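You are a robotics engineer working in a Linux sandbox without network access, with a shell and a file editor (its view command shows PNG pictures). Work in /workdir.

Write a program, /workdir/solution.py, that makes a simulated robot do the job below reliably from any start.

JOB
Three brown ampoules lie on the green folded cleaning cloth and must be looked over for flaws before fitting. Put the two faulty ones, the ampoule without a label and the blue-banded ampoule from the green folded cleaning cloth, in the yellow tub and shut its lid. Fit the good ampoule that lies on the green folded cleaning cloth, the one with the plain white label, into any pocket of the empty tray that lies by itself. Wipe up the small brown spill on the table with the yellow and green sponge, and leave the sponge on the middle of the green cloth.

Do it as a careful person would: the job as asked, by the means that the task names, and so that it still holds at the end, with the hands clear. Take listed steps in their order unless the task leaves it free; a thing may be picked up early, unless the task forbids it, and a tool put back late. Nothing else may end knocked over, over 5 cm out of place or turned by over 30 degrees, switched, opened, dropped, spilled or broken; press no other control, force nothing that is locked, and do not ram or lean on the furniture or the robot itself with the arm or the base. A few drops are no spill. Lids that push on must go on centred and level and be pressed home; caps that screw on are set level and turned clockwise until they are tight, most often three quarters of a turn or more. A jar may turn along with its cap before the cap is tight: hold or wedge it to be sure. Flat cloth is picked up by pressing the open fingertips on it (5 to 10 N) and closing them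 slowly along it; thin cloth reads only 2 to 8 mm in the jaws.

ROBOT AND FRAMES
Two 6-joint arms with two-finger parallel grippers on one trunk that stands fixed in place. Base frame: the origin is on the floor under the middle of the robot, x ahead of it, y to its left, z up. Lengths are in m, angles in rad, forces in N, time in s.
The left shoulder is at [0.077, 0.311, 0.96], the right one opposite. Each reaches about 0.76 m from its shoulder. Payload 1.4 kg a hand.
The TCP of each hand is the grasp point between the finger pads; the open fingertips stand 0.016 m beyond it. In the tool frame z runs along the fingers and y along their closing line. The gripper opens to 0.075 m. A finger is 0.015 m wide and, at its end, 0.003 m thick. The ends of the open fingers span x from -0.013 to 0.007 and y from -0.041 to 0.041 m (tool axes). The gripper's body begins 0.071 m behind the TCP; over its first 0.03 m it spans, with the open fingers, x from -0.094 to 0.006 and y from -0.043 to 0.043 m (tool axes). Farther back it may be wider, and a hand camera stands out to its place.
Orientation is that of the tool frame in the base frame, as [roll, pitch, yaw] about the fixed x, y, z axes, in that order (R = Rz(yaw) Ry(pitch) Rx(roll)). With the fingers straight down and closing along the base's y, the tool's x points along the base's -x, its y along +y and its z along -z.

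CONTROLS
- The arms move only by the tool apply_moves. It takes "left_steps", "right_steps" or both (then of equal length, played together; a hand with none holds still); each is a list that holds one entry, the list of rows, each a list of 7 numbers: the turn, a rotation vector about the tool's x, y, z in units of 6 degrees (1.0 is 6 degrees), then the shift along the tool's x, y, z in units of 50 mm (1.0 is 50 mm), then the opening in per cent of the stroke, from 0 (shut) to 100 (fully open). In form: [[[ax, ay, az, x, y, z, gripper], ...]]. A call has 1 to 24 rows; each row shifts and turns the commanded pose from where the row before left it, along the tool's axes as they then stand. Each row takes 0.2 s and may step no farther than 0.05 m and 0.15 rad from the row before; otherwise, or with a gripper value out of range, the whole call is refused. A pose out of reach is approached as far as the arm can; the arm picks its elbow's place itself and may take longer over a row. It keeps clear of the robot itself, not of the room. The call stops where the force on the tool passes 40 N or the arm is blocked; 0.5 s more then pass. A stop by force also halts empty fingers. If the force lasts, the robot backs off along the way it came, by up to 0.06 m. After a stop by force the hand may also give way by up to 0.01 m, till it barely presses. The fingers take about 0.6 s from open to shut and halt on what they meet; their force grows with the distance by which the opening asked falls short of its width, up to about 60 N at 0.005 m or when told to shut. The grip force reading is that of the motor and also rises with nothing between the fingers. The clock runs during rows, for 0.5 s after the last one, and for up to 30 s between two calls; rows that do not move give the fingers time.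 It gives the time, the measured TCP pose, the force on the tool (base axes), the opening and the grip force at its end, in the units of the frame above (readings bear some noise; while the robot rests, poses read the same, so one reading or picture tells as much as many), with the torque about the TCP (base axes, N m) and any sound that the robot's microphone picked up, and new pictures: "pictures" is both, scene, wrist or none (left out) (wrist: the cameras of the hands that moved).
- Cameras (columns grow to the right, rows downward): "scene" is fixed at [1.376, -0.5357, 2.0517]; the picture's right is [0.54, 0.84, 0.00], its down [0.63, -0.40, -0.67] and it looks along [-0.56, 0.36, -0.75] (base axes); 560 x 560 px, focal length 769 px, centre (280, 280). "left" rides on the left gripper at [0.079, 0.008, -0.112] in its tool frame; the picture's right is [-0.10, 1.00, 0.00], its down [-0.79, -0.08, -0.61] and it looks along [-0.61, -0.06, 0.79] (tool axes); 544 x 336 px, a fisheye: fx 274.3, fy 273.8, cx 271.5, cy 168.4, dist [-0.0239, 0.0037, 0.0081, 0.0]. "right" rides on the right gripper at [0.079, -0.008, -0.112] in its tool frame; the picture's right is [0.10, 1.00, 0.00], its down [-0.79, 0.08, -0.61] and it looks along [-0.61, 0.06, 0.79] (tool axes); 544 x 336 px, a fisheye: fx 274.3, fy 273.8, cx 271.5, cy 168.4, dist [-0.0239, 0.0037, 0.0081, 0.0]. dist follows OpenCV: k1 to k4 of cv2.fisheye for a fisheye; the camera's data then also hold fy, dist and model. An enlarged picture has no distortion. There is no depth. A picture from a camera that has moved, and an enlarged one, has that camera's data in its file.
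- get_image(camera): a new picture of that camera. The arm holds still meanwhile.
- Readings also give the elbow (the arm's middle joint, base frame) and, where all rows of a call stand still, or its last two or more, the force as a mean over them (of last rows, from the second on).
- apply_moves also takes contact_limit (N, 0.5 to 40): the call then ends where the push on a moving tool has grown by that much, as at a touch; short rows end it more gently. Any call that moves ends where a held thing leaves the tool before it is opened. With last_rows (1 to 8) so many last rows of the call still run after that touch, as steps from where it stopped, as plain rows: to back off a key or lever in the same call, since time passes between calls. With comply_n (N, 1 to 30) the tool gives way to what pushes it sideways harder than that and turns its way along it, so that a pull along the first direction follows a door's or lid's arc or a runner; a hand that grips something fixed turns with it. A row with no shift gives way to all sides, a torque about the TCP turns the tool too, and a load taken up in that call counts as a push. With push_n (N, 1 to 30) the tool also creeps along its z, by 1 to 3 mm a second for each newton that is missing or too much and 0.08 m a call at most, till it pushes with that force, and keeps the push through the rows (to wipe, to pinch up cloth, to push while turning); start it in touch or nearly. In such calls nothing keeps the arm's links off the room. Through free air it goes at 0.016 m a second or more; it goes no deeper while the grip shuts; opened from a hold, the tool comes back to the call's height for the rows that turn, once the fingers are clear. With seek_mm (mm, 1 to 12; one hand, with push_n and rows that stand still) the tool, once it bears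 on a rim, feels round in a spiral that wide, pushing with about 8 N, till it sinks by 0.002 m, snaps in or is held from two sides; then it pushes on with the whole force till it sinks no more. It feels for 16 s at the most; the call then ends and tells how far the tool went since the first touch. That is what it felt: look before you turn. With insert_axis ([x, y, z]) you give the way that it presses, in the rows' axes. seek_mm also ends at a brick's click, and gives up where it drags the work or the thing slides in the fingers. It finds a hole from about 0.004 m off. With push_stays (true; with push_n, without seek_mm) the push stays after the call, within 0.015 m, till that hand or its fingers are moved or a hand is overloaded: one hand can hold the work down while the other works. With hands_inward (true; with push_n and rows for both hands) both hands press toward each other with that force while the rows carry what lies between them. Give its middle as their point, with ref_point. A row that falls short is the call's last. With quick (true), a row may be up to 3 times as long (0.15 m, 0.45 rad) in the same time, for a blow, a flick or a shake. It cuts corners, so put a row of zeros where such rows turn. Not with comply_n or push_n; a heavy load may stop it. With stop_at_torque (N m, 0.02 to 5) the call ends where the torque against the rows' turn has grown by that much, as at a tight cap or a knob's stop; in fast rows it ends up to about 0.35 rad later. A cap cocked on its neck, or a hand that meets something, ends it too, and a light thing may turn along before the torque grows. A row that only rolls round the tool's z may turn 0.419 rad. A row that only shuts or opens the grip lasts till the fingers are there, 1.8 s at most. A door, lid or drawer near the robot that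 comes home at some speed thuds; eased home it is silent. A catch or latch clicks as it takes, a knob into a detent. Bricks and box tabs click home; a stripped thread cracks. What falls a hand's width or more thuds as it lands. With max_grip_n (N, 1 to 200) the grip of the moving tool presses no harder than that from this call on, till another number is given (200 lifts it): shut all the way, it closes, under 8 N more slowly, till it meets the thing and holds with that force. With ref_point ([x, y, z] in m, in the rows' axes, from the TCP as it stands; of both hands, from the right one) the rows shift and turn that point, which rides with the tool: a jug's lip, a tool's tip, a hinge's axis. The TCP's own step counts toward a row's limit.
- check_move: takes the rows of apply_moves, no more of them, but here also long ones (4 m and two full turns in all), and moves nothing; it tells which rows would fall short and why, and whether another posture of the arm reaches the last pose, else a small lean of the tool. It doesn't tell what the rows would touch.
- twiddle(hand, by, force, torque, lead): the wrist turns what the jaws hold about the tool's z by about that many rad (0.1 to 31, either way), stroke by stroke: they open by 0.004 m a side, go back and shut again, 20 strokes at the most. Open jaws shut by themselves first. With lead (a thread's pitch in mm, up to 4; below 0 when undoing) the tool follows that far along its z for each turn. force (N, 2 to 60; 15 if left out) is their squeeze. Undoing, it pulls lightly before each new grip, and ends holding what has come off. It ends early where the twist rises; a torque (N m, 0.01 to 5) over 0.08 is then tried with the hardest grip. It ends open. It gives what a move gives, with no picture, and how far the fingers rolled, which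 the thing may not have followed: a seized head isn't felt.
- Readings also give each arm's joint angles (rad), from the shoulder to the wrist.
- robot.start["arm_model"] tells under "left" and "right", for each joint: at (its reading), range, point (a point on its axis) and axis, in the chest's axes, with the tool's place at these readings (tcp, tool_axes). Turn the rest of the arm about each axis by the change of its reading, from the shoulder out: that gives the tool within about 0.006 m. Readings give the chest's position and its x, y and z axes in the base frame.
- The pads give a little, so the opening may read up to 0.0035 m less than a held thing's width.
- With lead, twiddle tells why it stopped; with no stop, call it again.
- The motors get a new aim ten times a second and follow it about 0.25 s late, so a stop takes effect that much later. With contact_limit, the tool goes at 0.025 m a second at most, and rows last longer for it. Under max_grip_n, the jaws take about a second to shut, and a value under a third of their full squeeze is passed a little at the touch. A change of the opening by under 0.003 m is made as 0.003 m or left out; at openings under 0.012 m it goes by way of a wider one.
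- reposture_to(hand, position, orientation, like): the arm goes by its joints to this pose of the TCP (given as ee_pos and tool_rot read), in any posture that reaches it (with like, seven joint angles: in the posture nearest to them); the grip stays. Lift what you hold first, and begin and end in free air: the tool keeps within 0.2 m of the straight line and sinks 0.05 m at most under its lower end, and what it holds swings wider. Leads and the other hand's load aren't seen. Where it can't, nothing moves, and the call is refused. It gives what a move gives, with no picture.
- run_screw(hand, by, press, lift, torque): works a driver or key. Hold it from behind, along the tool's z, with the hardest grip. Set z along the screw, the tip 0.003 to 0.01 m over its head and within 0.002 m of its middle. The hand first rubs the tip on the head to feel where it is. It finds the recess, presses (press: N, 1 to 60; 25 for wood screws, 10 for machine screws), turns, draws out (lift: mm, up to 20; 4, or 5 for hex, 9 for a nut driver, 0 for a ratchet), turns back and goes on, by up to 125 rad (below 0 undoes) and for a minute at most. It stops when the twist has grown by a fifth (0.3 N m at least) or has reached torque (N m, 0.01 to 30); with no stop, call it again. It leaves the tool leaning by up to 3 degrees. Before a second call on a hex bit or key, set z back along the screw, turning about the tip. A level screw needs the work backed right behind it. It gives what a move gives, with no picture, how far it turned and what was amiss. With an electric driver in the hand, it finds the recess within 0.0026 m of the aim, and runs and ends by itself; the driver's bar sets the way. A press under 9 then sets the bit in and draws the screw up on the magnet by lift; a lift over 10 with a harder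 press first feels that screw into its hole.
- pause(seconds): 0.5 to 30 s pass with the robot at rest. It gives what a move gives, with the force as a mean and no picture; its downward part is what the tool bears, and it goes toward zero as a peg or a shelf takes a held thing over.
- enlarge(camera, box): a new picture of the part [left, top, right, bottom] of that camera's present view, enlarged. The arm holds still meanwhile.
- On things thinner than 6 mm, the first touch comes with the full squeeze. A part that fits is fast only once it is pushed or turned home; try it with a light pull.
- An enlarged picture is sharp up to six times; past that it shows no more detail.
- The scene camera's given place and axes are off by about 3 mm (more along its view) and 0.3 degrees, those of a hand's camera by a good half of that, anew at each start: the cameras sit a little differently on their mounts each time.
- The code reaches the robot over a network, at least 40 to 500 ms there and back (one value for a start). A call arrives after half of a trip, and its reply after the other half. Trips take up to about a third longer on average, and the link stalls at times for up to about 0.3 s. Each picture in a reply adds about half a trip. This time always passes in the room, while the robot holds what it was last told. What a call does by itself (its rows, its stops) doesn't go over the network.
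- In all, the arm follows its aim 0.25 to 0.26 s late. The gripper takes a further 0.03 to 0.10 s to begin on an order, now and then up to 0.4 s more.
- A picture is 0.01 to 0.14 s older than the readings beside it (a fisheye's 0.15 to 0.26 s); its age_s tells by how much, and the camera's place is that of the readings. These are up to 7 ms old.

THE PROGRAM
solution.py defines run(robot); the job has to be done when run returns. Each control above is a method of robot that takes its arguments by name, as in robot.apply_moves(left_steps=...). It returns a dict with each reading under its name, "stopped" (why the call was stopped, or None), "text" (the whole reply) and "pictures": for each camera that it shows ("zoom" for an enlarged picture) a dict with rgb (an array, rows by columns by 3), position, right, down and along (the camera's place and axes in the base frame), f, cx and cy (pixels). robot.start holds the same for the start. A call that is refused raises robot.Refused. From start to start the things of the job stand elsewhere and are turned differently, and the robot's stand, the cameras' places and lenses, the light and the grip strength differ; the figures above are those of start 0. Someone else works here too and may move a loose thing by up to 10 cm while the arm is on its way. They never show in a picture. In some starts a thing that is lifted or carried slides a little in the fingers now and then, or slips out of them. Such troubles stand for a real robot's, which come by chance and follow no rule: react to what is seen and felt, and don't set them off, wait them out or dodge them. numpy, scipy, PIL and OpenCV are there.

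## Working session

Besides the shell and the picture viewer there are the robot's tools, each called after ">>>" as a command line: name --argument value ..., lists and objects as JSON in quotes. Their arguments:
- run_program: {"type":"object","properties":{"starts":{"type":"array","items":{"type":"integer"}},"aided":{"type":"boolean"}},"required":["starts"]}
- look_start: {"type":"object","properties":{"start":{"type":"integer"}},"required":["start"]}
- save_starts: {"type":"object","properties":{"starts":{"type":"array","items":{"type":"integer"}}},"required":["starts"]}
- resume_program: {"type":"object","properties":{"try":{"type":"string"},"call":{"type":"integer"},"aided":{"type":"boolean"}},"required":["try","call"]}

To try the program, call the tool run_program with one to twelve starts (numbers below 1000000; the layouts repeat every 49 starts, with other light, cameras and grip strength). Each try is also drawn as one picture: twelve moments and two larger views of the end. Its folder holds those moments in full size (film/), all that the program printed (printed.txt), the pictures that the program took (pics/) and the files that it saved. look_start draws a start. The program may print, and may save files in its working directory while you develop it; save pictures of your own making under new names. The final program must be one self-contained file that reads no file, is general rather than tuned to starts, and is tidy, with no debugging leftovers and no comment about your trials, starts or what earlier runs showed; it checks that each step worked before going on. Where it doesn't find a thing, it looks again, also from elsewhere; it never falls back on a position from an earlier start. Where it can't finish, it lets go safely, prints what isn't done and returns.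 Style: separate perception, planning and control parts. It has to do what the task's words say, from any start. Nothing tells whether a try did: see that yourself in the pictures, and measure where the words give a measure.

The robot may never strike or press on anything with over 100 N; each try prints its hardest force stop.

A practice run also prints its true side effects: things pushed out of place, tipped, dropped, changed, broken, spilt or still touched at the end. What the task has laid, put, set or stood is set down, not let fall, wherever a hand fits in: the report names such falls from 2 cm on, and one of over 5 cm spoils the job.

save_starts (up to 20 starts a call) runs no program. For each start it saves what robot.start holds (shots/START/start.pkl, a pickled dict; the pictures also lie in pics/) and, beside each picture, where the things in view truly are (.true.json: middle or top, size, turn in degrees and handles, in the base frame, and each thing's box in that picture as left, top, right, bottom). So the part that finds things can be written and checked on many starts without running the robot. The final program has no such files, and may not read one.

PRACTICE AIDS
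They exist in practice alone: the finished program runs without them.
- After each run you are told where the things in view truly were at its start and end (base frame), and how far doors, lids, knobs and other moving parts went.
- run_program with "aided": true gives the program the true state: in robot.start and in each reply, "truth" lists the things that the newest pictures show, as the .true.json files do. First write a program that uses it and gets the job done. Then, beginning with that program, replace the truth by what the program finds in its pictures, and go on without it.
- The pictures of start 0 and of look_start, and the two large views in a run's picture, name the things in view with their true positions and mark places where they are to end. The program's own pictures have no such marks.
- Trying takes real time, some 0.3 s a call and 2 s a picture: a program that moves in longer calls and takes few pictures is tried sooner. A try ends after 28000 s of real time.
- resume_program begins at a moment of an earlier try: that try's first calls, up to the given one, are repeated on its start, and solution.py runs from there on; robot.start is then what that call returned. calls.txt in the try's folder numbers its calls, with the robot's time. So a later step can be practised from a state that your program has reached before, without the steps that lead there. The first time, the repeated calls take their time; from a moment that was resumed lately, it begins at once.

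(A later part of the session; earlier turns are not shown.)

```bash
cd /workdir && ls -la . src tools runs && cat src/a_head.py src/b_geometry.py src/f_control.py
```

```text
.:
total 52
drwxr-xr-x  9 agent agent  4096 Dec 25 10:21 .
drwxr-xr-x 22 root  root   4096 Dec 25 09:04 ..
drwxr-xr-x  2 agent agent  4096 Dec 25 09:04 pics
drwxr-xr-x 11 agent agent  4096 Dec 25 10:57 runs
drwxr-xr-x 51 agent agent  4096 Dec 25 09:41 shots
-rw-r--r--  1 agent agent 13922 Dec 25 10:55 solution.py
drwxr-xr-x  2 agent agent  4096 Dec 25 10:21 src
drwxr-xr-x  3 agent agent  4096 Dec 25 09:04 start0
drwxr-xr-x  3 agent agent  4096 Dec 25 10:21 tools
drwxr-xr-x  2 agent agent  4096 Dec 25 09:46 view

runs:
total 44
drwxr-xr-x 11 agent agent 4096 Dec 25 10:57 .
drwxr-xr-x  9 agent agent 4096 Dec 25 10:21 ..
drwxr-xr-x  4 agent agent 4096 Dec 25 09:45 004_start39
drwxr-xr-x  4 agent agent 4096 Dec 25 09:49 005_start12
drwxr-xr-x  4 agent agent 4096 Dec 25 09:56 006_start2
drwxr-xr-x  4 agent agent 4096 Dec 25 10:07 007_start12
drwxr-xr-x  4 agent agent 4096 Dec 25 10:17 008_start12
drwxr-xr-x  4 agent agent 4096 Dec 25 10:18 008_start5
drwxr-xr-x  4 agent agent 4096 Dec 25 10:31 009_start12
drwxr-xr-x  4 agent agent 4096 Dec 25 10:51 010_start13
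drwxr-xr-x  4 agent agent 4096 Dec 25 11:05 011_start39

src:
total 24
drwxr-xr-x 2 agent agent 4096 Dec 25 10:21 .
drwxr-xr-x 9 agent agent 4096 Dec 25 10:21 ..
-rw-r--r-- 1 agent agent  208 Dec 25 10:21 a_head.py
-rw-r--r-- 1 agent agent 5468 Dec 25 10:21 b_geometry.py
-rw-r--r-- 1 agent agent 3993 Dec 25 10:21 f_control.py

tools:
total 36
drwxr-xr-x 3 agent agent 4096 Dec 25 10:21 .
drwxr-xr-x 9 agent agent 4096 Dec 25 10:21 ..
drwxr-xr-x 2 agent agent 4096 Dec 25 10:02 __pycache__
-rw-r--r-- 1 agent agent 4279 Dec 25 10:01 dev.py
-rw-r--r-- 1 agent agent 2161 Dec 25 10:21 dev2.py
-rw-r--r-- 1 agent agent 1095 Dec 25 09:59 layouts.py
-rw-r--r-- 1 agent agent  783 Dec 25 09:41 sheet.py
-rw-r--r-- 1 agent agent  449 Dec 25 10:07 showlog.py
"""Ampoule inspection job for a two-armed robot."""
from dataclasses import dataclass, replace

import cv2
import numpy as np
from scipy import ndimage, optimize
from scipy.spatial.transform import Rotation


# =============================================================================
# Geometry and kinematics
# =============================================================================

UP = np.array([0.0, 0.0, 1.0])
HANDS = ("left", "right")
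SHOULDER_AXIS = {"left": np.array([0.06, 0.3, 0.96]), "right": np.array([0.06, -0.3, 0.96])}
SHOULDER_OFFSET, UPPER_ARM, FOREARM, FOREARM_CRANK, WRIST_LINK = 0.02, 0.264, 0.2522, 0.2402, 0.0741
WRIST_IN_TOOL = np.array([-0.044, 0.0, -0.1662])
TIP_IN_TOOL = np.array([0.0, 0.0, 0.016])
STROKE = 0.075
JOINT_LOW = np.array([-2.0, -1.45, 0.36, -1.47, -1.45, -1.99])
JOINT_HIGH = np.array([2.0, 1.98, 2.72, 1.47, 1.45, 1.99])


def unit(v):
    v = np.asarray(v, float)
    return v / np.maximum(np.linalg.norm(v, axis=-1, keepdims=True), 1e-12)


def wrap(angle, period=2 * np.pi):
    return (angle + period / 2) % period - period / 2


def heading(yaw):
    yaw = np.asarray(yaw, float)
    return np.stack([np.cos(yaw), np.sin(yaw), np.zeros_like(yaw)], axis=-1)


def turn(rotvec):
    return Rotation.from_rotvec(rotvec).as_matrix()


def turn_of(matrix):
    return Rotation.from_matrix(matrix).as_rotvec()


def frame(position, rotation=np.eye(3)):
    """Homogeneous pose, or a stack of them."""
    position, rotation = np.asarray(position, float), np.asarray(rotation, float)
    pose = np.zeros(np.broadcast_shapes(position.shape[:-1], rotation.shape[:-2]) + (4, 4))
    pose[..., :3, :3], pose[..., :3, 3], pose[..., 3, 3] = rotation, position, 1.0
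    return pose


def carry(pose, points):
    """Points given in a pose's own axes, expressed in its parent's."""
    return np.asarray(points) @ np.swapaxes(pose[..., :3, :3], -1, -2) + (
        pose[..., None, :3, 3] if pose.ndim > 2 and np.ndim(points) > 1 else pose[..., :3, 3])


def shifted(pose, shift):
    moved = pose.copy()
    moved[..., :3, 3] += shift
    return moved


def tool_rotation(yaw, tilt, lean=0.0):
    """Fingers down, then tilted toward the heading `yaw` and leant to its left."""
    angles = np.stack(np.broadcast_arrays(yaw, np.negative(tilt), lean), axis=-1).astype(float)
    return Rotation.from_euler("ZYX", angles).as_matrix() @ np.diag([-1.0, 1.0, -1.0])


def tool_pose(point, rotation, in_tool=TIP_IN_TOOL):
    """The tool pose that brings a point of the tool (by default the fingertips) to `point`."""
    return frame(np.asarray(point) - rotation @ in_tool, rotation)


def tip_of(pose):
    return pose[..., :3, 3] + pose[..., :3, :3] @ TIP_IN_TOOL


def gap_between(a, b):
    """Distance and angle between two poses."""
    return np.linalg.norm(a[:3, 3] - b[:3, 3]), np.linalg.norm(turn_of(a[:3, :3].T @ b[:3, :3]))


def line_between(a, b, step, angle_step=0.11):
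    """Poses from a (left out) to b with the fingertips on a straight line."""
    start, end, twist = tip_of(a), tip_of(b), turn_of(a[:3, :3].T @ b[:3, :3])
    count = int(np.ceil(max(np.linalg.norm(end - start) / step, np.linalg.norm(twist) / angle_step, 1)))
    share = np.arange(1, count + 1)[:, None] / count
    return tool_pose(start + share * (end - start), a[:3, :3] @ turn(share * twist))


def solve_arm(hand, pose):
    """Joint angles (base, shoulder, elbow bend, wrist pitch, wrist yaw, roll) for tool poses."""
    x, z = pose[..., :3, 0], pose[..., :3, 2]
    wrist = pose[..., :3, 3] + pose[..., :3, :3] @ WRIST_IN_TOOL - SHOULDER_AXIS[hand]
    base = np.arctan2(wrist[..., 1], wrist[..., 0])
    out, side = heading(base), heading(base + np.pi / 2)
    sideways = np.sum(z * side, axis=-1)
    link = unit(z - sideways[..., None] * side)
    knuckle = wrist - WRIST_LINK * link
    reach, height = np.sum(knuckle * out, axis=-1) - SHOULDER_OFFSET, knuckle[..., 2]
    cosine = (reach ** 2 + height ** 2 - UPPER_ARM ** 2 - FOREARM ** 2) / (2 * UPPER_ARM * FOREARM)
    bend = np.arccos(np.clip(cosine, -1, 1))
    shoulder = np.arctan2(reach, height) - np.arctan2(FOREARM * np.sin(bend), UPPER_ARM + FOREARM * np.cos(bend))
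    pitch = np.arctan2(-link[..., 2], np.sum(link * out, axis=-1)) - (shoulder + bend + FOREARM_CRANK - np.pi / 2)
    across = np.cross(side, link)
    roll = np.arctan2(np.sum(x * np.cross(z, across), axis=-1), np.sum(x * across, axis=-1))
    return np.stack([base, shoulder, bend, wrap(pitch), np.arcsin(np.clip(sideways, -1, 1)), roll], axis=-1)


def arm_links(hand, joints):
    """Elbow, knuckle (wrist pitch joint), wrist yaw axis and tool pose for joint angles."""
    base, shoulder, bend, pitch, yaw, roll = np.moveaxis(np.asarray(joints)[..., None], -2, 0)
    out, side = heading(base[..., 0]), heading(base[..., 0] + np.pi / 2)
    elbow = SHOULDER_AXIS[hand] + (SHOULDER_OFFSET + UPPER_ARM * np.sin(shoulder)) * out
    elbow = elbow + UPPER_ARM * np.cos(shoulder) * UP
    knuckle = elbow + FOREARM * (np.sin(shoulder + bend) * out + np.cos(shoulder + bend) * UP)
    slope = shoulder + bend + FOREARM_CRANK - np.pi / 2 + pitch
    link = np.cos(slope) * out - np.sin(slope) * UP
    z, across = np.cos(yaw) * link + np.sin(yaw) * side, np.cross(side, link)
    x = np.cos(roll) * across + np.sin(roll) * np.cross(z, across)
    rotation = np.stack([x, np.cross(z, x), z], axis=-1)
    return elbow, knuckle, across, frame(knuckle + WRIST_LINK * link - rotation @ WRIST_IN_TOOL, rotation)


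def joint_margin(joints):
    """How far (rad) the joints stay inside their working ranges; negative when out of reach."""
    return np.minimum(joints - JOINT_LOW, JOINT_HIGH - joints).min(axis=-1)


# =============================================================================
# Control: moving the arms
# =============================================================================

JOINT_FRICTION = np.array([0.003, 0.013, 0.010, 0.006, 0.005, 0.005])   # rad of command lost to friction


class Arm:
    """One arm. Poses here are those that its motors read."""

    def __init__(self, link, hand):
        self.link, self.hand = link, hand
        self.aim = self.pose                 # the robot's commanded pose, tracked row by row
        self.aim_known = True
        self.width = self.opening            # commanded opening

    @property
    def pose(self):
        reading = self.link.reading
        return frame(reading[self.hand + "_ee_pos"],
                     Rotation.from_euler("xyz", reading[self.hand + "_tool_rot"]).as_matrix())

    @property
    def opening(self):
        return self.link.reading[self.hand + "_opening"]

    def _send(self, aims, **options):
        """Play commanded poses as rows. Returns why the robot stopped, or None."""
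        percent = float(np.clip(100 * self.width / STROKE, 0, 100))
        for first in range(0, len(aims), 24):
            batch, rows, last = aims[first:first + 24], [], self.aim
            for aim in batch:
                step = np.linalg.inv(last) @ aim
                rows.append([*(np.degrees(turn_of(step[:3, :3])) / 6).tolist(), *(step[:3, 3] / 0.05).tolist(), percent])
                last = aim
            reply = self.link.call("apply_moves", **{self.hand + "_steps": [rows]}, **options)
            trouble = reply["stopped"] or next((key for key in reply if "out of reach" in key), None)
            if trouble or "push_n" in options:
                self.aim, self.aim_known = self.pose, False
            else:
                self.aim = last
            if trouble:
                return trouble
        return None

    def follow(self, poses, **options):
        """Lead the tool through poses, aiming each joint beyond them by what friction will take."""
        start = now = solve_arm(self.hand, self.pose)
        slack = solve_arm(self.hand, self.aim) - now
        limit = np.clip(np.abs(slack), JOINT_FRICTION, 1.8 * JOINT_FRICTION)
        low, high = np.where(slack < 0, -limit, -JOINT_FRICTION), np.where(slack > 0, limit, JOINT_FRICTION)
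        aims, last = [], self.aim
        for joints in solve_arm(self.hand, np.asarray(poses)):
            slack = np.clip(slack + 8 * (joints - now), low, high)
            now = joints
            aims.extend(line_between(last, arm_links(self.hand, joints + slack)[3], 0.045, 0.14))
            last = aims[-1]
        known = self.aim_known
        trouble = self._send(aims, **options)
        if not known and not trouble and np.abs(now - start).max() > 0.1:
            here = solve_arm(self.hand, self.pose)
            self.aim, self.aim_known = arm_links(self.hand, here + slack)[3], True
        return trouble

    def move(self, target, step=0.03, **options):
        return self.follow(line_between(self.pose, target, step), **options)

    def settle(self, target, tolerance=0.001, step=0.02, tries=4):
        """Move, then correct until the fingertips read within the tolerance."""
        for _ in range(tries):
            trouble = self.move(target, step)
            if trouble or np.linalg.norm(tip_of(self.pose) - tip_of(target)) < tolerance:
                break
        return trouble

    def grip(self, width, force=None):
        self.width = width
        self._send([self.aim], **({} if force is None else {"max_grip_n": force}))
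        return self.opening


class Link:
    """The connection to the robot and its newest reading."""

    def __init__(self, robot):
        self.robot, self.reading = robot, dict(robot.start)

    def call(self, name, **arguments):
        reply = getattr(self.robot, name)(**arguments)
        if "left_ee_pos" in reply:
            self.reading = reply
        return reply
```

```bash
cd /workdir && cat tools/dev2.py tools/layouts.py tools/showlog.py tools/sheet.py; cat /tmp/exp.py; cat runs/011_start39/printed.txt | head -120
```

```text
import sys,pickle; sys.path.insert(0,'/workdir/tools')
from layouts import from_truth
np.set_printoptions(precision=4,suppress=True,linewidth=160)
rad=np.radians
class X:
    def __init__(s,robot):
        s.robot=robot; s.link=Link(robot); s.A={h:Arm(s.link,h) for h in HANDS}; s.log=[]
        s.scene=robot.get_image(camera='scene'); s.T=s.scene.get('truth'); s.scene=s.scene['pictures']['scene']
    def at(s,n): return np.array(next(x for x in s.T if x['name']==n and 'centre' in x)['centre'])
    def enl(s,cam,box,tag=None):
        r=s.robot.enlarge(camera=cam,box=[int(v) for v in box]); z=r['pictures']['zoom']
        s.log.append(dict(tag=tag,cam=cam,pic=z,read={k:v for k,v in s.link.reading.items() if k not in('pictures','text','truth')},truth=r.get('truth')))
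    def zoom(s,p,half,tag='s'):
        pic=s.scene; d=np.asarray(p)-pic['position']; z=d@pic['along']
        c=np.array([pic['cx']+pic['f']*(d@pic['right'])/z, pic['cy']+pic['f']*(d@pic['down'])/z]); hh=min(279,half*pic['f']/z)
        c=np.clip(c,hh,560-hh); s.enl('scene',[c[0]-hh,c[1]-hh,c[0]+hh,c[1]+hh],tag)
    def look(s,h,tag=None,half=130,cy=150): s.enl(h,[272-half,max(0,cy-half),272+half,max(0,cy-half)+2*half],tag)
    def truth(s,*names):
        T=s.robot.get_image(camera='scene')['truth']
        print('   truth',[(t['name'][:9],*[t[k] for k in('centre','yaw','tilt','now','foot_top_z') if k in t]) for t in T if t['name'] in names and 'centre' in t and t['centre'][1]<0.3 and t['centre'][0]<0.72])
    def tip(s,h,p,R,n=1,step=0.03,say=True,tol=0.001,**kw):
        a=s.A[h]; T=tool_pose(p,R); out=[]
        for k in range(n):
            tr=a.move(T,step,**kw); e=(tip_of(a.pose)-p)*1000; out.append(e.round(1).tolist())
            if tr or np.linalg.norm(e)<tol*1000: break
        if say: print('tip',np.asarray(p).round(3),out,s.link.reading[h+'_wrist_force'],tr or '',s.extra() or '')
    def extra(s): return [l[:150] for l in s.link.reading['text'].split('\n') if not l.startswith(('left_','right_','time_s','chest','stopped')) and 'joints allow' not in l]
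def run(robot):
    x=X(robot)
    try: go(x)
    finally: pickle.dump(x.log,open('log.pkl','wb'))
import json,numpy as np,glob
def layout(i):
    T=[]
    for c in ('scene','left','right'): T+=json.load(open(f'/workdir/shots/{i}/pics/000_{c}.true.json'))['things']
    return from_truth(T)
def from_truth(T):
    g=lambda n,k=None:next((x for x in T if x['name']==n and (k is None or k in x)),None)
    L={}
    lid=g('reject tub lid')
    if lid:
        a=np.array(lid['axis']); back=np.array([a[1],-a[0]]); back/=np.linalg.norm(back)
        t=g('yellow reject tub','top'); c=g('yellow reject tub','centre')
        xy=np.array(t['top'][:2]) if t else np.array(c['centre'][:2]) if c else np.array(lid['pivot'][:2])-0.045*back
        L['tub']=(xy[0],xy[1],np.arctan2(back[1],back[0])); L['lid']=lid
    c=g('folded cleaning cloth')
    if c: L['cloth']=np.array(c['centre'][:2]); 
    t=g('empty ampoule tray','centre') or g('empty ampoule tray','top')
    if t: L['tray']=np.array((t.get('centre') or t['top'])[:2])
    s=g('sponge')
    if s:
        k=np.array(s['corners']); e=k[1]-k[0]; L['sponge']=(s['centre'][0],s['centre'][1],np.arctan2(e[1],e[0])); L['sponge_raw']=s
    return L
import sys,pickle; sys.path.insert(0,'/workdir/tools')
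from sheet import sheet
L=pickle.load(open(sys.argv[1]+'/log.pkl','rb'))
idx=eval(sys.argv[2]) if len(sys.argv)>2 else range(len(L))
idx=[i for i in idx if i<len(L)]
cols=int(sys.argv[3]) if len(sys.argv)>3 else 5
sc=float(sys.argv[4]) if len(sys.argv)>4 else 0.6
sheet([L[i]['pic']['rgb'][...,::-1] for i in idx],cols,'/workdir/view/a.png',scale=sc,labels=[f"{i} {L[i]['tag']}" for i in idx])
import cv2, numpy as np, sys
def sheet(files, cols, out, scale=1.0, labels=None, crop=None):
    ims=[]
    for i,f in enumerate(files):
        im=cv2.imread(f) if isinstance(f,str) else f
        if crop: im=im[crop[1]:crop[3],crop[0]:crop[2]]
        if scale!=1: im=cv2.resize(im,None,fx=scale,fy=scale,interpolation=cv2.INTER_CUBIC if scale>1 else cv2.INTER_AREA)
        im=im.copy()
        if labels: cv2.putText(im,str(labels[i]),(4,18),cv2.FONT_HERSHEY_SIMPLEX,0.6,(0,0,255),2)
        ims.append(im)
    h=max(i.shape[0] for i in ims); w=max(i.shape[1] for i in ims)
    rows=(len(ims)+cols-1)//cols
    S=np.zeros((rows*h,cols*w,3),np.uint8)
    for i,im in enumerate(ims):
        r,c=divmod(i,cols); S[r*h:r*h+im.shape[0],c*w:c*w+im.shape[1]]=im
    cv2.imwrite(out,S)
def go(x):
    L=from_truth(x.T)
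    x.tip('left',[0.25,0.5,1.0],tool_rotation(0,0),say=False)
    h='right'; A=x.A[h]; A.width=0
    lid=L['lid']; piv=np.array(lid['pivot']); back=heading(L['tub'][2])
    R=tool_rotation(rad(10),rad(40))
    def on(a,r,off): a=rad(a); return piv+r*(-np.cos(a)*back+np.sin(a)*UP)+off*(np.sin(a)*back+np.cos(a)*UP)
    p=on(120,0.07,0.025); x.tip(h,[p[0],p[1],0.96],R,say=False); x.tip(h,p,R); x.zoom(piv,0.12)
    for a in (120,110,95,80,65,50,35,20,10,5,0,-4,-8,-14,-20):
        q=on(max(a,0),0.07,0.006)+min(a,0)*0.0012*UP
        x.tip(h,q,R,step=0.008); x.truth('reject tub lid','yellow reject tub')
        if a in(65,10,-20): x.zoom(piv,0.10)
    x.tip(h,on(0,0.075,0.1),R);x.tip(h,[0.35,-0.35,0.98],R); x.truth('reject tub lid','yellow reject tub'); x.zoom(piv-0.04*back-0.02*UP,0.08)
    s=L['sponge']; yaw=wrap(s[2]-0.3,np.pi)+0.3; R=tool_rotation(yaw,rad(20)); c=np.array([s[0],s[1],0])-0.008*heading(yaw)
    A.width=0.075
    x.tip(h,c+[0,0,0.88],R); x.tip(h,c+[0,0,0.79],R,n=2); x.look(h,'sp',150); x.tip(h,c+[0,0,0.731],R,n=2,step=0.015)
    print(A.grip(0,15),x.link.reading['right_grip_force']); x.look(h,'sp',150); x.zoom(c+[0,0,0.75],0.08)
    x.tip(h,c+[0,0,0.80],R); x.truth('sponge')
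    sp=np.array([L['tray'][0]+0.005,L['tray'][1]-0.17,0]); x.zoom(sp+[0,0,0.72],0.08)
    R=tool_rotation(rad(0),rad(20))
    x.tip(h,sp+[0.03,0,0.80],R); x.look(h,'spill',150)
    for z in (0.745,0.735,0.73,0.725,0.72): x.tip(h,sp+[0.03,0,z],R,step=0.01)
    x.zoom(sp+[0,0,0.75],0.08)
    x.tip(h,sp+[-0.02,0,0.72],R,step=0.01); x.truth('sponge'); x.zoom(sp+[0,0,0.75],0.08)
    for k in range(3):
        x.tip(h,sp+[0.0,0,0.80],R);x.tip(h,sp+[0.08,-0.05,0.80],R); x.look(h,'spill',150); x.truth('sponge')
        x.tip(h,sp+[0.03,0,0.76],R); x.tip(h,sp+[0.03,0,0.72],R,step=0.01); x.tip(h,sp+[-0.02,0,0.72],R,step=0.01); x.tip(h,sp+[0.03,0,0.72],R,step=0.01)
    x.tip(h,sp+[0.0,0,0.80],R);x.tip(h,sp+[0.08,-0.05,0.80],R); x.look(h,'spill',150)
    x.tip(h,sp+[0.08,-0.05,0.731],R); A.grip(0.075); x.tip(h,sp+[0.08,-0.05,0.9],R); x.truth('sponge')
tip [ 0.445 -0.046  0.863] [[-3.1, -0.8, -4.9]] [1.3, 1.4, 0.9]  
tip [ 0.462 -0.047  0.873] [[-0.7, -1.8, -1.0]] [-5.0, -2.1, -0.9]  
   truth [('reject tu', [0.493, -0.047, 0.858], 114.4), ('yellow re', [0.56, -0.047, 0.767], 90.0, 0, [0.72, 0.815])]
tip [ 0.472 -0.047  0.879] [[-0.1, 0.9, -0.3]] [-4.8, -4.7, -1.5]  
   truth [('reject tu', [0.498, -0.047, 0.86], 107.9), ('yellow re', [0.56, -0.047, 0.767], 90.0, 0, [0.72, 0.815])]
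tip [ 0.49  -0.047  0.884] [[0.7, -1.0, -0.9]] [-4.5, -3.9, -1.7]  
   truth [('reject tu', [0.507, -0.047, 0.862], 97.7), ('yellow re', [0.56, -0.047, 0.767], 90.0, 0, [0.72, 0.815])]
tip [ 0.508 -0.047  0.885] [[0.1, -0.8, -0.9]] [-8.0, -4.4, -1.2]  
   truth [('reject tu', [0.515, -0.047, 0.863], 87.8), ('yellow re', [0.56, -0.047, 0.767], 90.0, 0, [0.72, 0.815])]
tip [ 0.526 -0.047  0.881] [[-0.8, -0.4, -1.3]] [-8.1, -4.9, -0.9]  
   truth [('reject tu', [0.527, -0.047, 0.862], 72.7), ('yellow re', [0.56, -0.047, 0.767], 90.0, 0, [0.72, 0.815])]
tip [ 0.542 -0.047  0.872] [[-0.5, -0.5, 0.7]] [-3.7, -2.0, -0.6]  
   truth [('reject tu', [0.54, -0.047, 0.856], 56.4), ('yellow re', [0.56, -0.047, 0.767], 90.0, 0, [0.72, 0.815])]
tip [ 0.556 -0.048  0.86 ] [[0.3, 1.0, -0.9]] [-6.0, -2.6, -0.1]  
   truth [('reject tu', [0.551, -0.047, 0.846], 37.9), ('yellow re', [0.56, -0.047, 0.767], 90.0, 0, [0.72, 0.815])]
tip [ 0.566 -0.048  0.845] [[-0.5, 1.8, 1.6]] [-5.3, -3.1, 0.0]  
   truth [('reject tu', [0.559, -0.047, 0.833], 19.0), ('yellow re', [0.56, -0.047, 0.767], 90.0, 0, [0.72, 0.815])]
tip [ 0.57  -0.048  0.833] [[1.6, -0.4, 0.9]] [-4.2, -1.8, 1.1]  ['heard: click']
   truth [('reject tu', [0.563, -0.047, 0.817], -0.0), ('yellow re', [0.56, -0.047, 0.767], 90.0, 0, [0.72, 0.815])]
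tip [ 0.571 -0.048  0.827] [[-0.2, 2.1, 3.5]] [-2.5, -1.9, 1.6]  
   truth [('reject tu', [0.563, -0.046, 0.817], -0.0), ('yellow re', [0.561, -0.046, 0.767], 90.0, 0, [0.72, 0.815])]
tip [ 0.572 -0.048  0.821] [[5.3, 2.7, 9.2]] [-1.6, 0.3, 5.0]  
   truth [('reject tu', [0.569, -0.044, 0.817], -0.0), ('yellow re', [0.567, -0.044, 0.767], 91.0, 0, [0.72, 0.815])]
tip [ 0.572 -0.048  0.816] [[6.9, 4.1, 13.6]] [-2.1, 0.1, 5.7]  
   truth [('reject tu', [0.572, -0.043, 0.817], -0.0), ('yellow re', [0.569, -0.043, 0.767], 91.0, 0, [0.72, 0.815])]
tip [ 0.572 -0.048  0.811] [[8.9, 6.0, 18.0]] [-6.6, -2.9, 7.0]  
   truth [('reject tu', [0.574, -0.042, 0.817], -0.0), ('yellow re', [0.572, -0.042, 0.767], 91.0, 0, [0.72, 0.815])]
tip [ 0.572 -0.048  0.804] [[13.5, 7.0, 25.3]] [-4.1, -1.5, 8.6]  
   truth [('reject tu', [0.579, -0.04, 0.817], -0.0), ('yellow re', [0.576, -0.04, 0.767], 91.0, 0, [0.72, 0.815])]
tip [ 0.572 -0.048  0.797] [[16.8, 9.1, 32.4]] [-3.1, -1.8, 8.6]  
   truth [('reject tu', [0.583, -0.038, 0.817], -0.0), ('yellow re', [0.58, -0.038, 0.767], 91.0, 0, [0.72, 0.815])]
tip [ 0.577 -0.048  0.915] [[0.0, -0.2, 3.6]] [4.2, 2.6, -1.4]  
tip [ 0.35 -0.35  0.98] [[-0.7, -0.8, 5.2]] [1.3, 0.9, -0.3]  
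   truth [('reject tu', [0.578, -0.041, 0.817], -0.0)]
tip [ 0.455 -0.192  0.88 ] [[-2.4, -0.5, 1.0]] [-6.3, -1.0, -0.1]  
tip [ 0.455 -0.192  0.79 ] [[-3.5, 0.3, -4.6], [-0.7, -0.9, -0.0]] [-1.6, 0.9, -1.9]  
tip [ 0.455 -0.192  0.731] [[0.8, 1.3, 12.7], [2.5, 0.6, 10.1]] [-6.9, -1.5, 8.7]  
0.0122 3.4
tip [ 0.455 -0.192  0.8  ] [[1.8, 2.3, 0.2]] [-1.0, -0.1, 0.7] stopped in row 3 (right hand): the held thing left the tool; the commanded pose is now the measured one 
   truth [('sponge', [0.453, -0.183, 0.736])]
tip [ 0.375 -0.2    0.8  ] [[-3.1, -2.5, -0.2]] [3.7, 0.0, -0.8]  
tip [ 0.375 -0.2    0.745] [[0.7, 1.0, -2.1]] [0.8, -0.4, 1.2]  
tip [ 0.375 -0.2    0.735] [[-3.1, -0.7, -2.7]] [-2.1, -0.1, 2.9]  
tip [ 0.375 -0.2    0.73 ] [[3.5, 1.9, -0.6]] [-5.5, -2.2, 1.8]  
tip [ 0.375 -0.2    0.725] [[1.1, 0.8, -0.7]] [-1.8, -1.2, 2.6]  
tip [ 0.375 -0.2    0.72 ] [[1.1, 0.5, 3.9]] [-3.3, 0.7, 8.2]  
tip [ 0.325 -0.2    0.72 ] [[19.7, 5.0, 6.0]] [4.3, 1.4, -1.3]  
   truth [('sponge', [0.453, -0.183, 0.736])]
tip [ 0.345 -0.2    0.8  ] [[4.6, 0.9, 1.7]] [-0.6, 0.1, -3.1]  
tip [ 0.425 -0.25   0.8  ] [[2.5, -0.5, 2.1]] [-5.9, 0.1, 1.3]  
   truth [('sponge', [0.453, -0.183, 0.736])]
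tip [ 0.375 -0.2    0.76 ] [[3.2, -0.2, -1.4]] [0.7, -0.7, 0.4]  
tip [ 0.375 -0.2    0.72 ] [[-1.7, 0.5, 3.9]] [-3.6, -1.9, 9.6]  
tip [ 0.325 -0.2    0.72 ] [[21.7, 5.3, 6.0]] [4.1, 0.5, -1.3]  
tip [ 0.375 -0.2    0.72 ] [[-26.6, 1.4, 2.0]] [-10.6, -0.2, 14.9]  
tip [ 0.345 -0.2    0.8  ] [[2.0, -0.8, -0.1]] [5.1, 0.9, -0.9]  
tip [ 0.425 -0.25   0.8  ] [[1.7, 1.0, -1.2]] [-6.4, -0.3, 0.1]  
   truth [('sponge', [0.453, -0.183, 0.736])]
tip [ 0.375 -0.2    0.76 ] [[1.9, 3.8, -4.3]] [-3.4, -2.3, 2.3]  
tip [ 0.375 -0.2    0.72 ] [[-0.8, 1.0, 3.6]] [-2.3, 0.6, 10.7]  
tip [ 0.325 -0.2    0.72 ] [[21.7, 5.9, 6.2]] [5.0, 0.9, -0.1]  
tip [ 0.375 -0.2    0.72 ] [[-25.9, 2.1, 1.8]] [-9.4, -1.2, 14.0]  
tip [ 0.345 -0.2    0.8  ] [[-0.4, 1.8, -4.0]] [6.3, 2.6, -2.0]  
tip [ 0.425 -0.25   0.8  ] [[1.7, 0.9, 0.2]] [-5.2, -0.6, 0.4]  
   truth [('sponge', [0.453, -0.183, 0.736])]
tip [ 0.375 -0.2    0.76 ] [[3.4, 2.3, 0.1]] [1.2, 0.3, 2.5]  
tip [ 0.375 -0.2    0.72 ] [[-1.7, -0.5, 3.5]] [-2.9, 0.0, 11.9]  
tip [ 0.325 -0.2    0.72 ] [[19.8, 3.9, 6.0]] [4.2, -0.5, 0.8]  
tip [ 0.375 -0.2    0.72 ] [[-27.5, -0.0, 1.7]] [-9.2, -1.0, 13.1]  
tip [ 0.345 -0.2    0.8  ] [[-2.0, 0.8, -1.3]] [4.9, 0.7, -1.6]  
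tip [ 0.425 -0.25   0.8  ] [[-1.9, 0.5, 0.1]] [-6.5, 0.1, 1.0]  
tip [ 0.425 -0.25   0.731] [[-1.2, 0.8, -4.1]] [-2.7, 0.3, 2.4]  
tip [ 0.425 -0.25   0.9  ] [[2.2, 0.2, -0.3]] [1.7, 0.6, -3.3]  
   truth [('sponge', [0.456, -0.173, 0.736])]
```

```bash
cd /workdir && python tools/showlog.py runs/011_start39 "range(0,14)" 5 0.55 && ls runs/011_start39 runs/011_start39/film && head -30 runs/011_start39/calls.txt
```

```text
runs/011_start39:
calls.txt
film
film.png
log.pkl
pics
printed.txt
solution.py

runs/011_start39/film:
00_0s.png
01_9s.png
02_14s.png
03_18s.png
04_23s.png
05_27s.png
06_36s.png
07_54s.png
08_66s.png
09_79s.png
10_94s.png
11_102s.png
1 0.1 s get_image
2 3.5 s apply_moves
3 5.6 s apply_moves
4 7.1 s apply_moves
5 7.3 s enlarge
6 8.8 s apply_moves
7 9.0 s get_image
8 10.2 s apply_moves
9 10.4 s get_image
10 11.8 s apply_moves
11 11.9 s get_image
12 13.3 s apply_moves
13 13.5 s get_image
14 14.9 s apply_moves
15 15.1 s get_image
16 15.3 s enlarge
17 16.7 s apply_moves
18 16.9 s get_image
19 18.3 s apply_moves
20 18.5 s get_image
21 19.9 s apply_moves
22 20.1 s get_image
23 21.2 s apply_moves
24 21.4 s get_image
25 21.7 s enlarge
26 22.7 s apply_moves
27 22.9 s get_image
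28 24.1 s apply_moves
29 24.2 s get_image
30 25.4 s apply_moves
```

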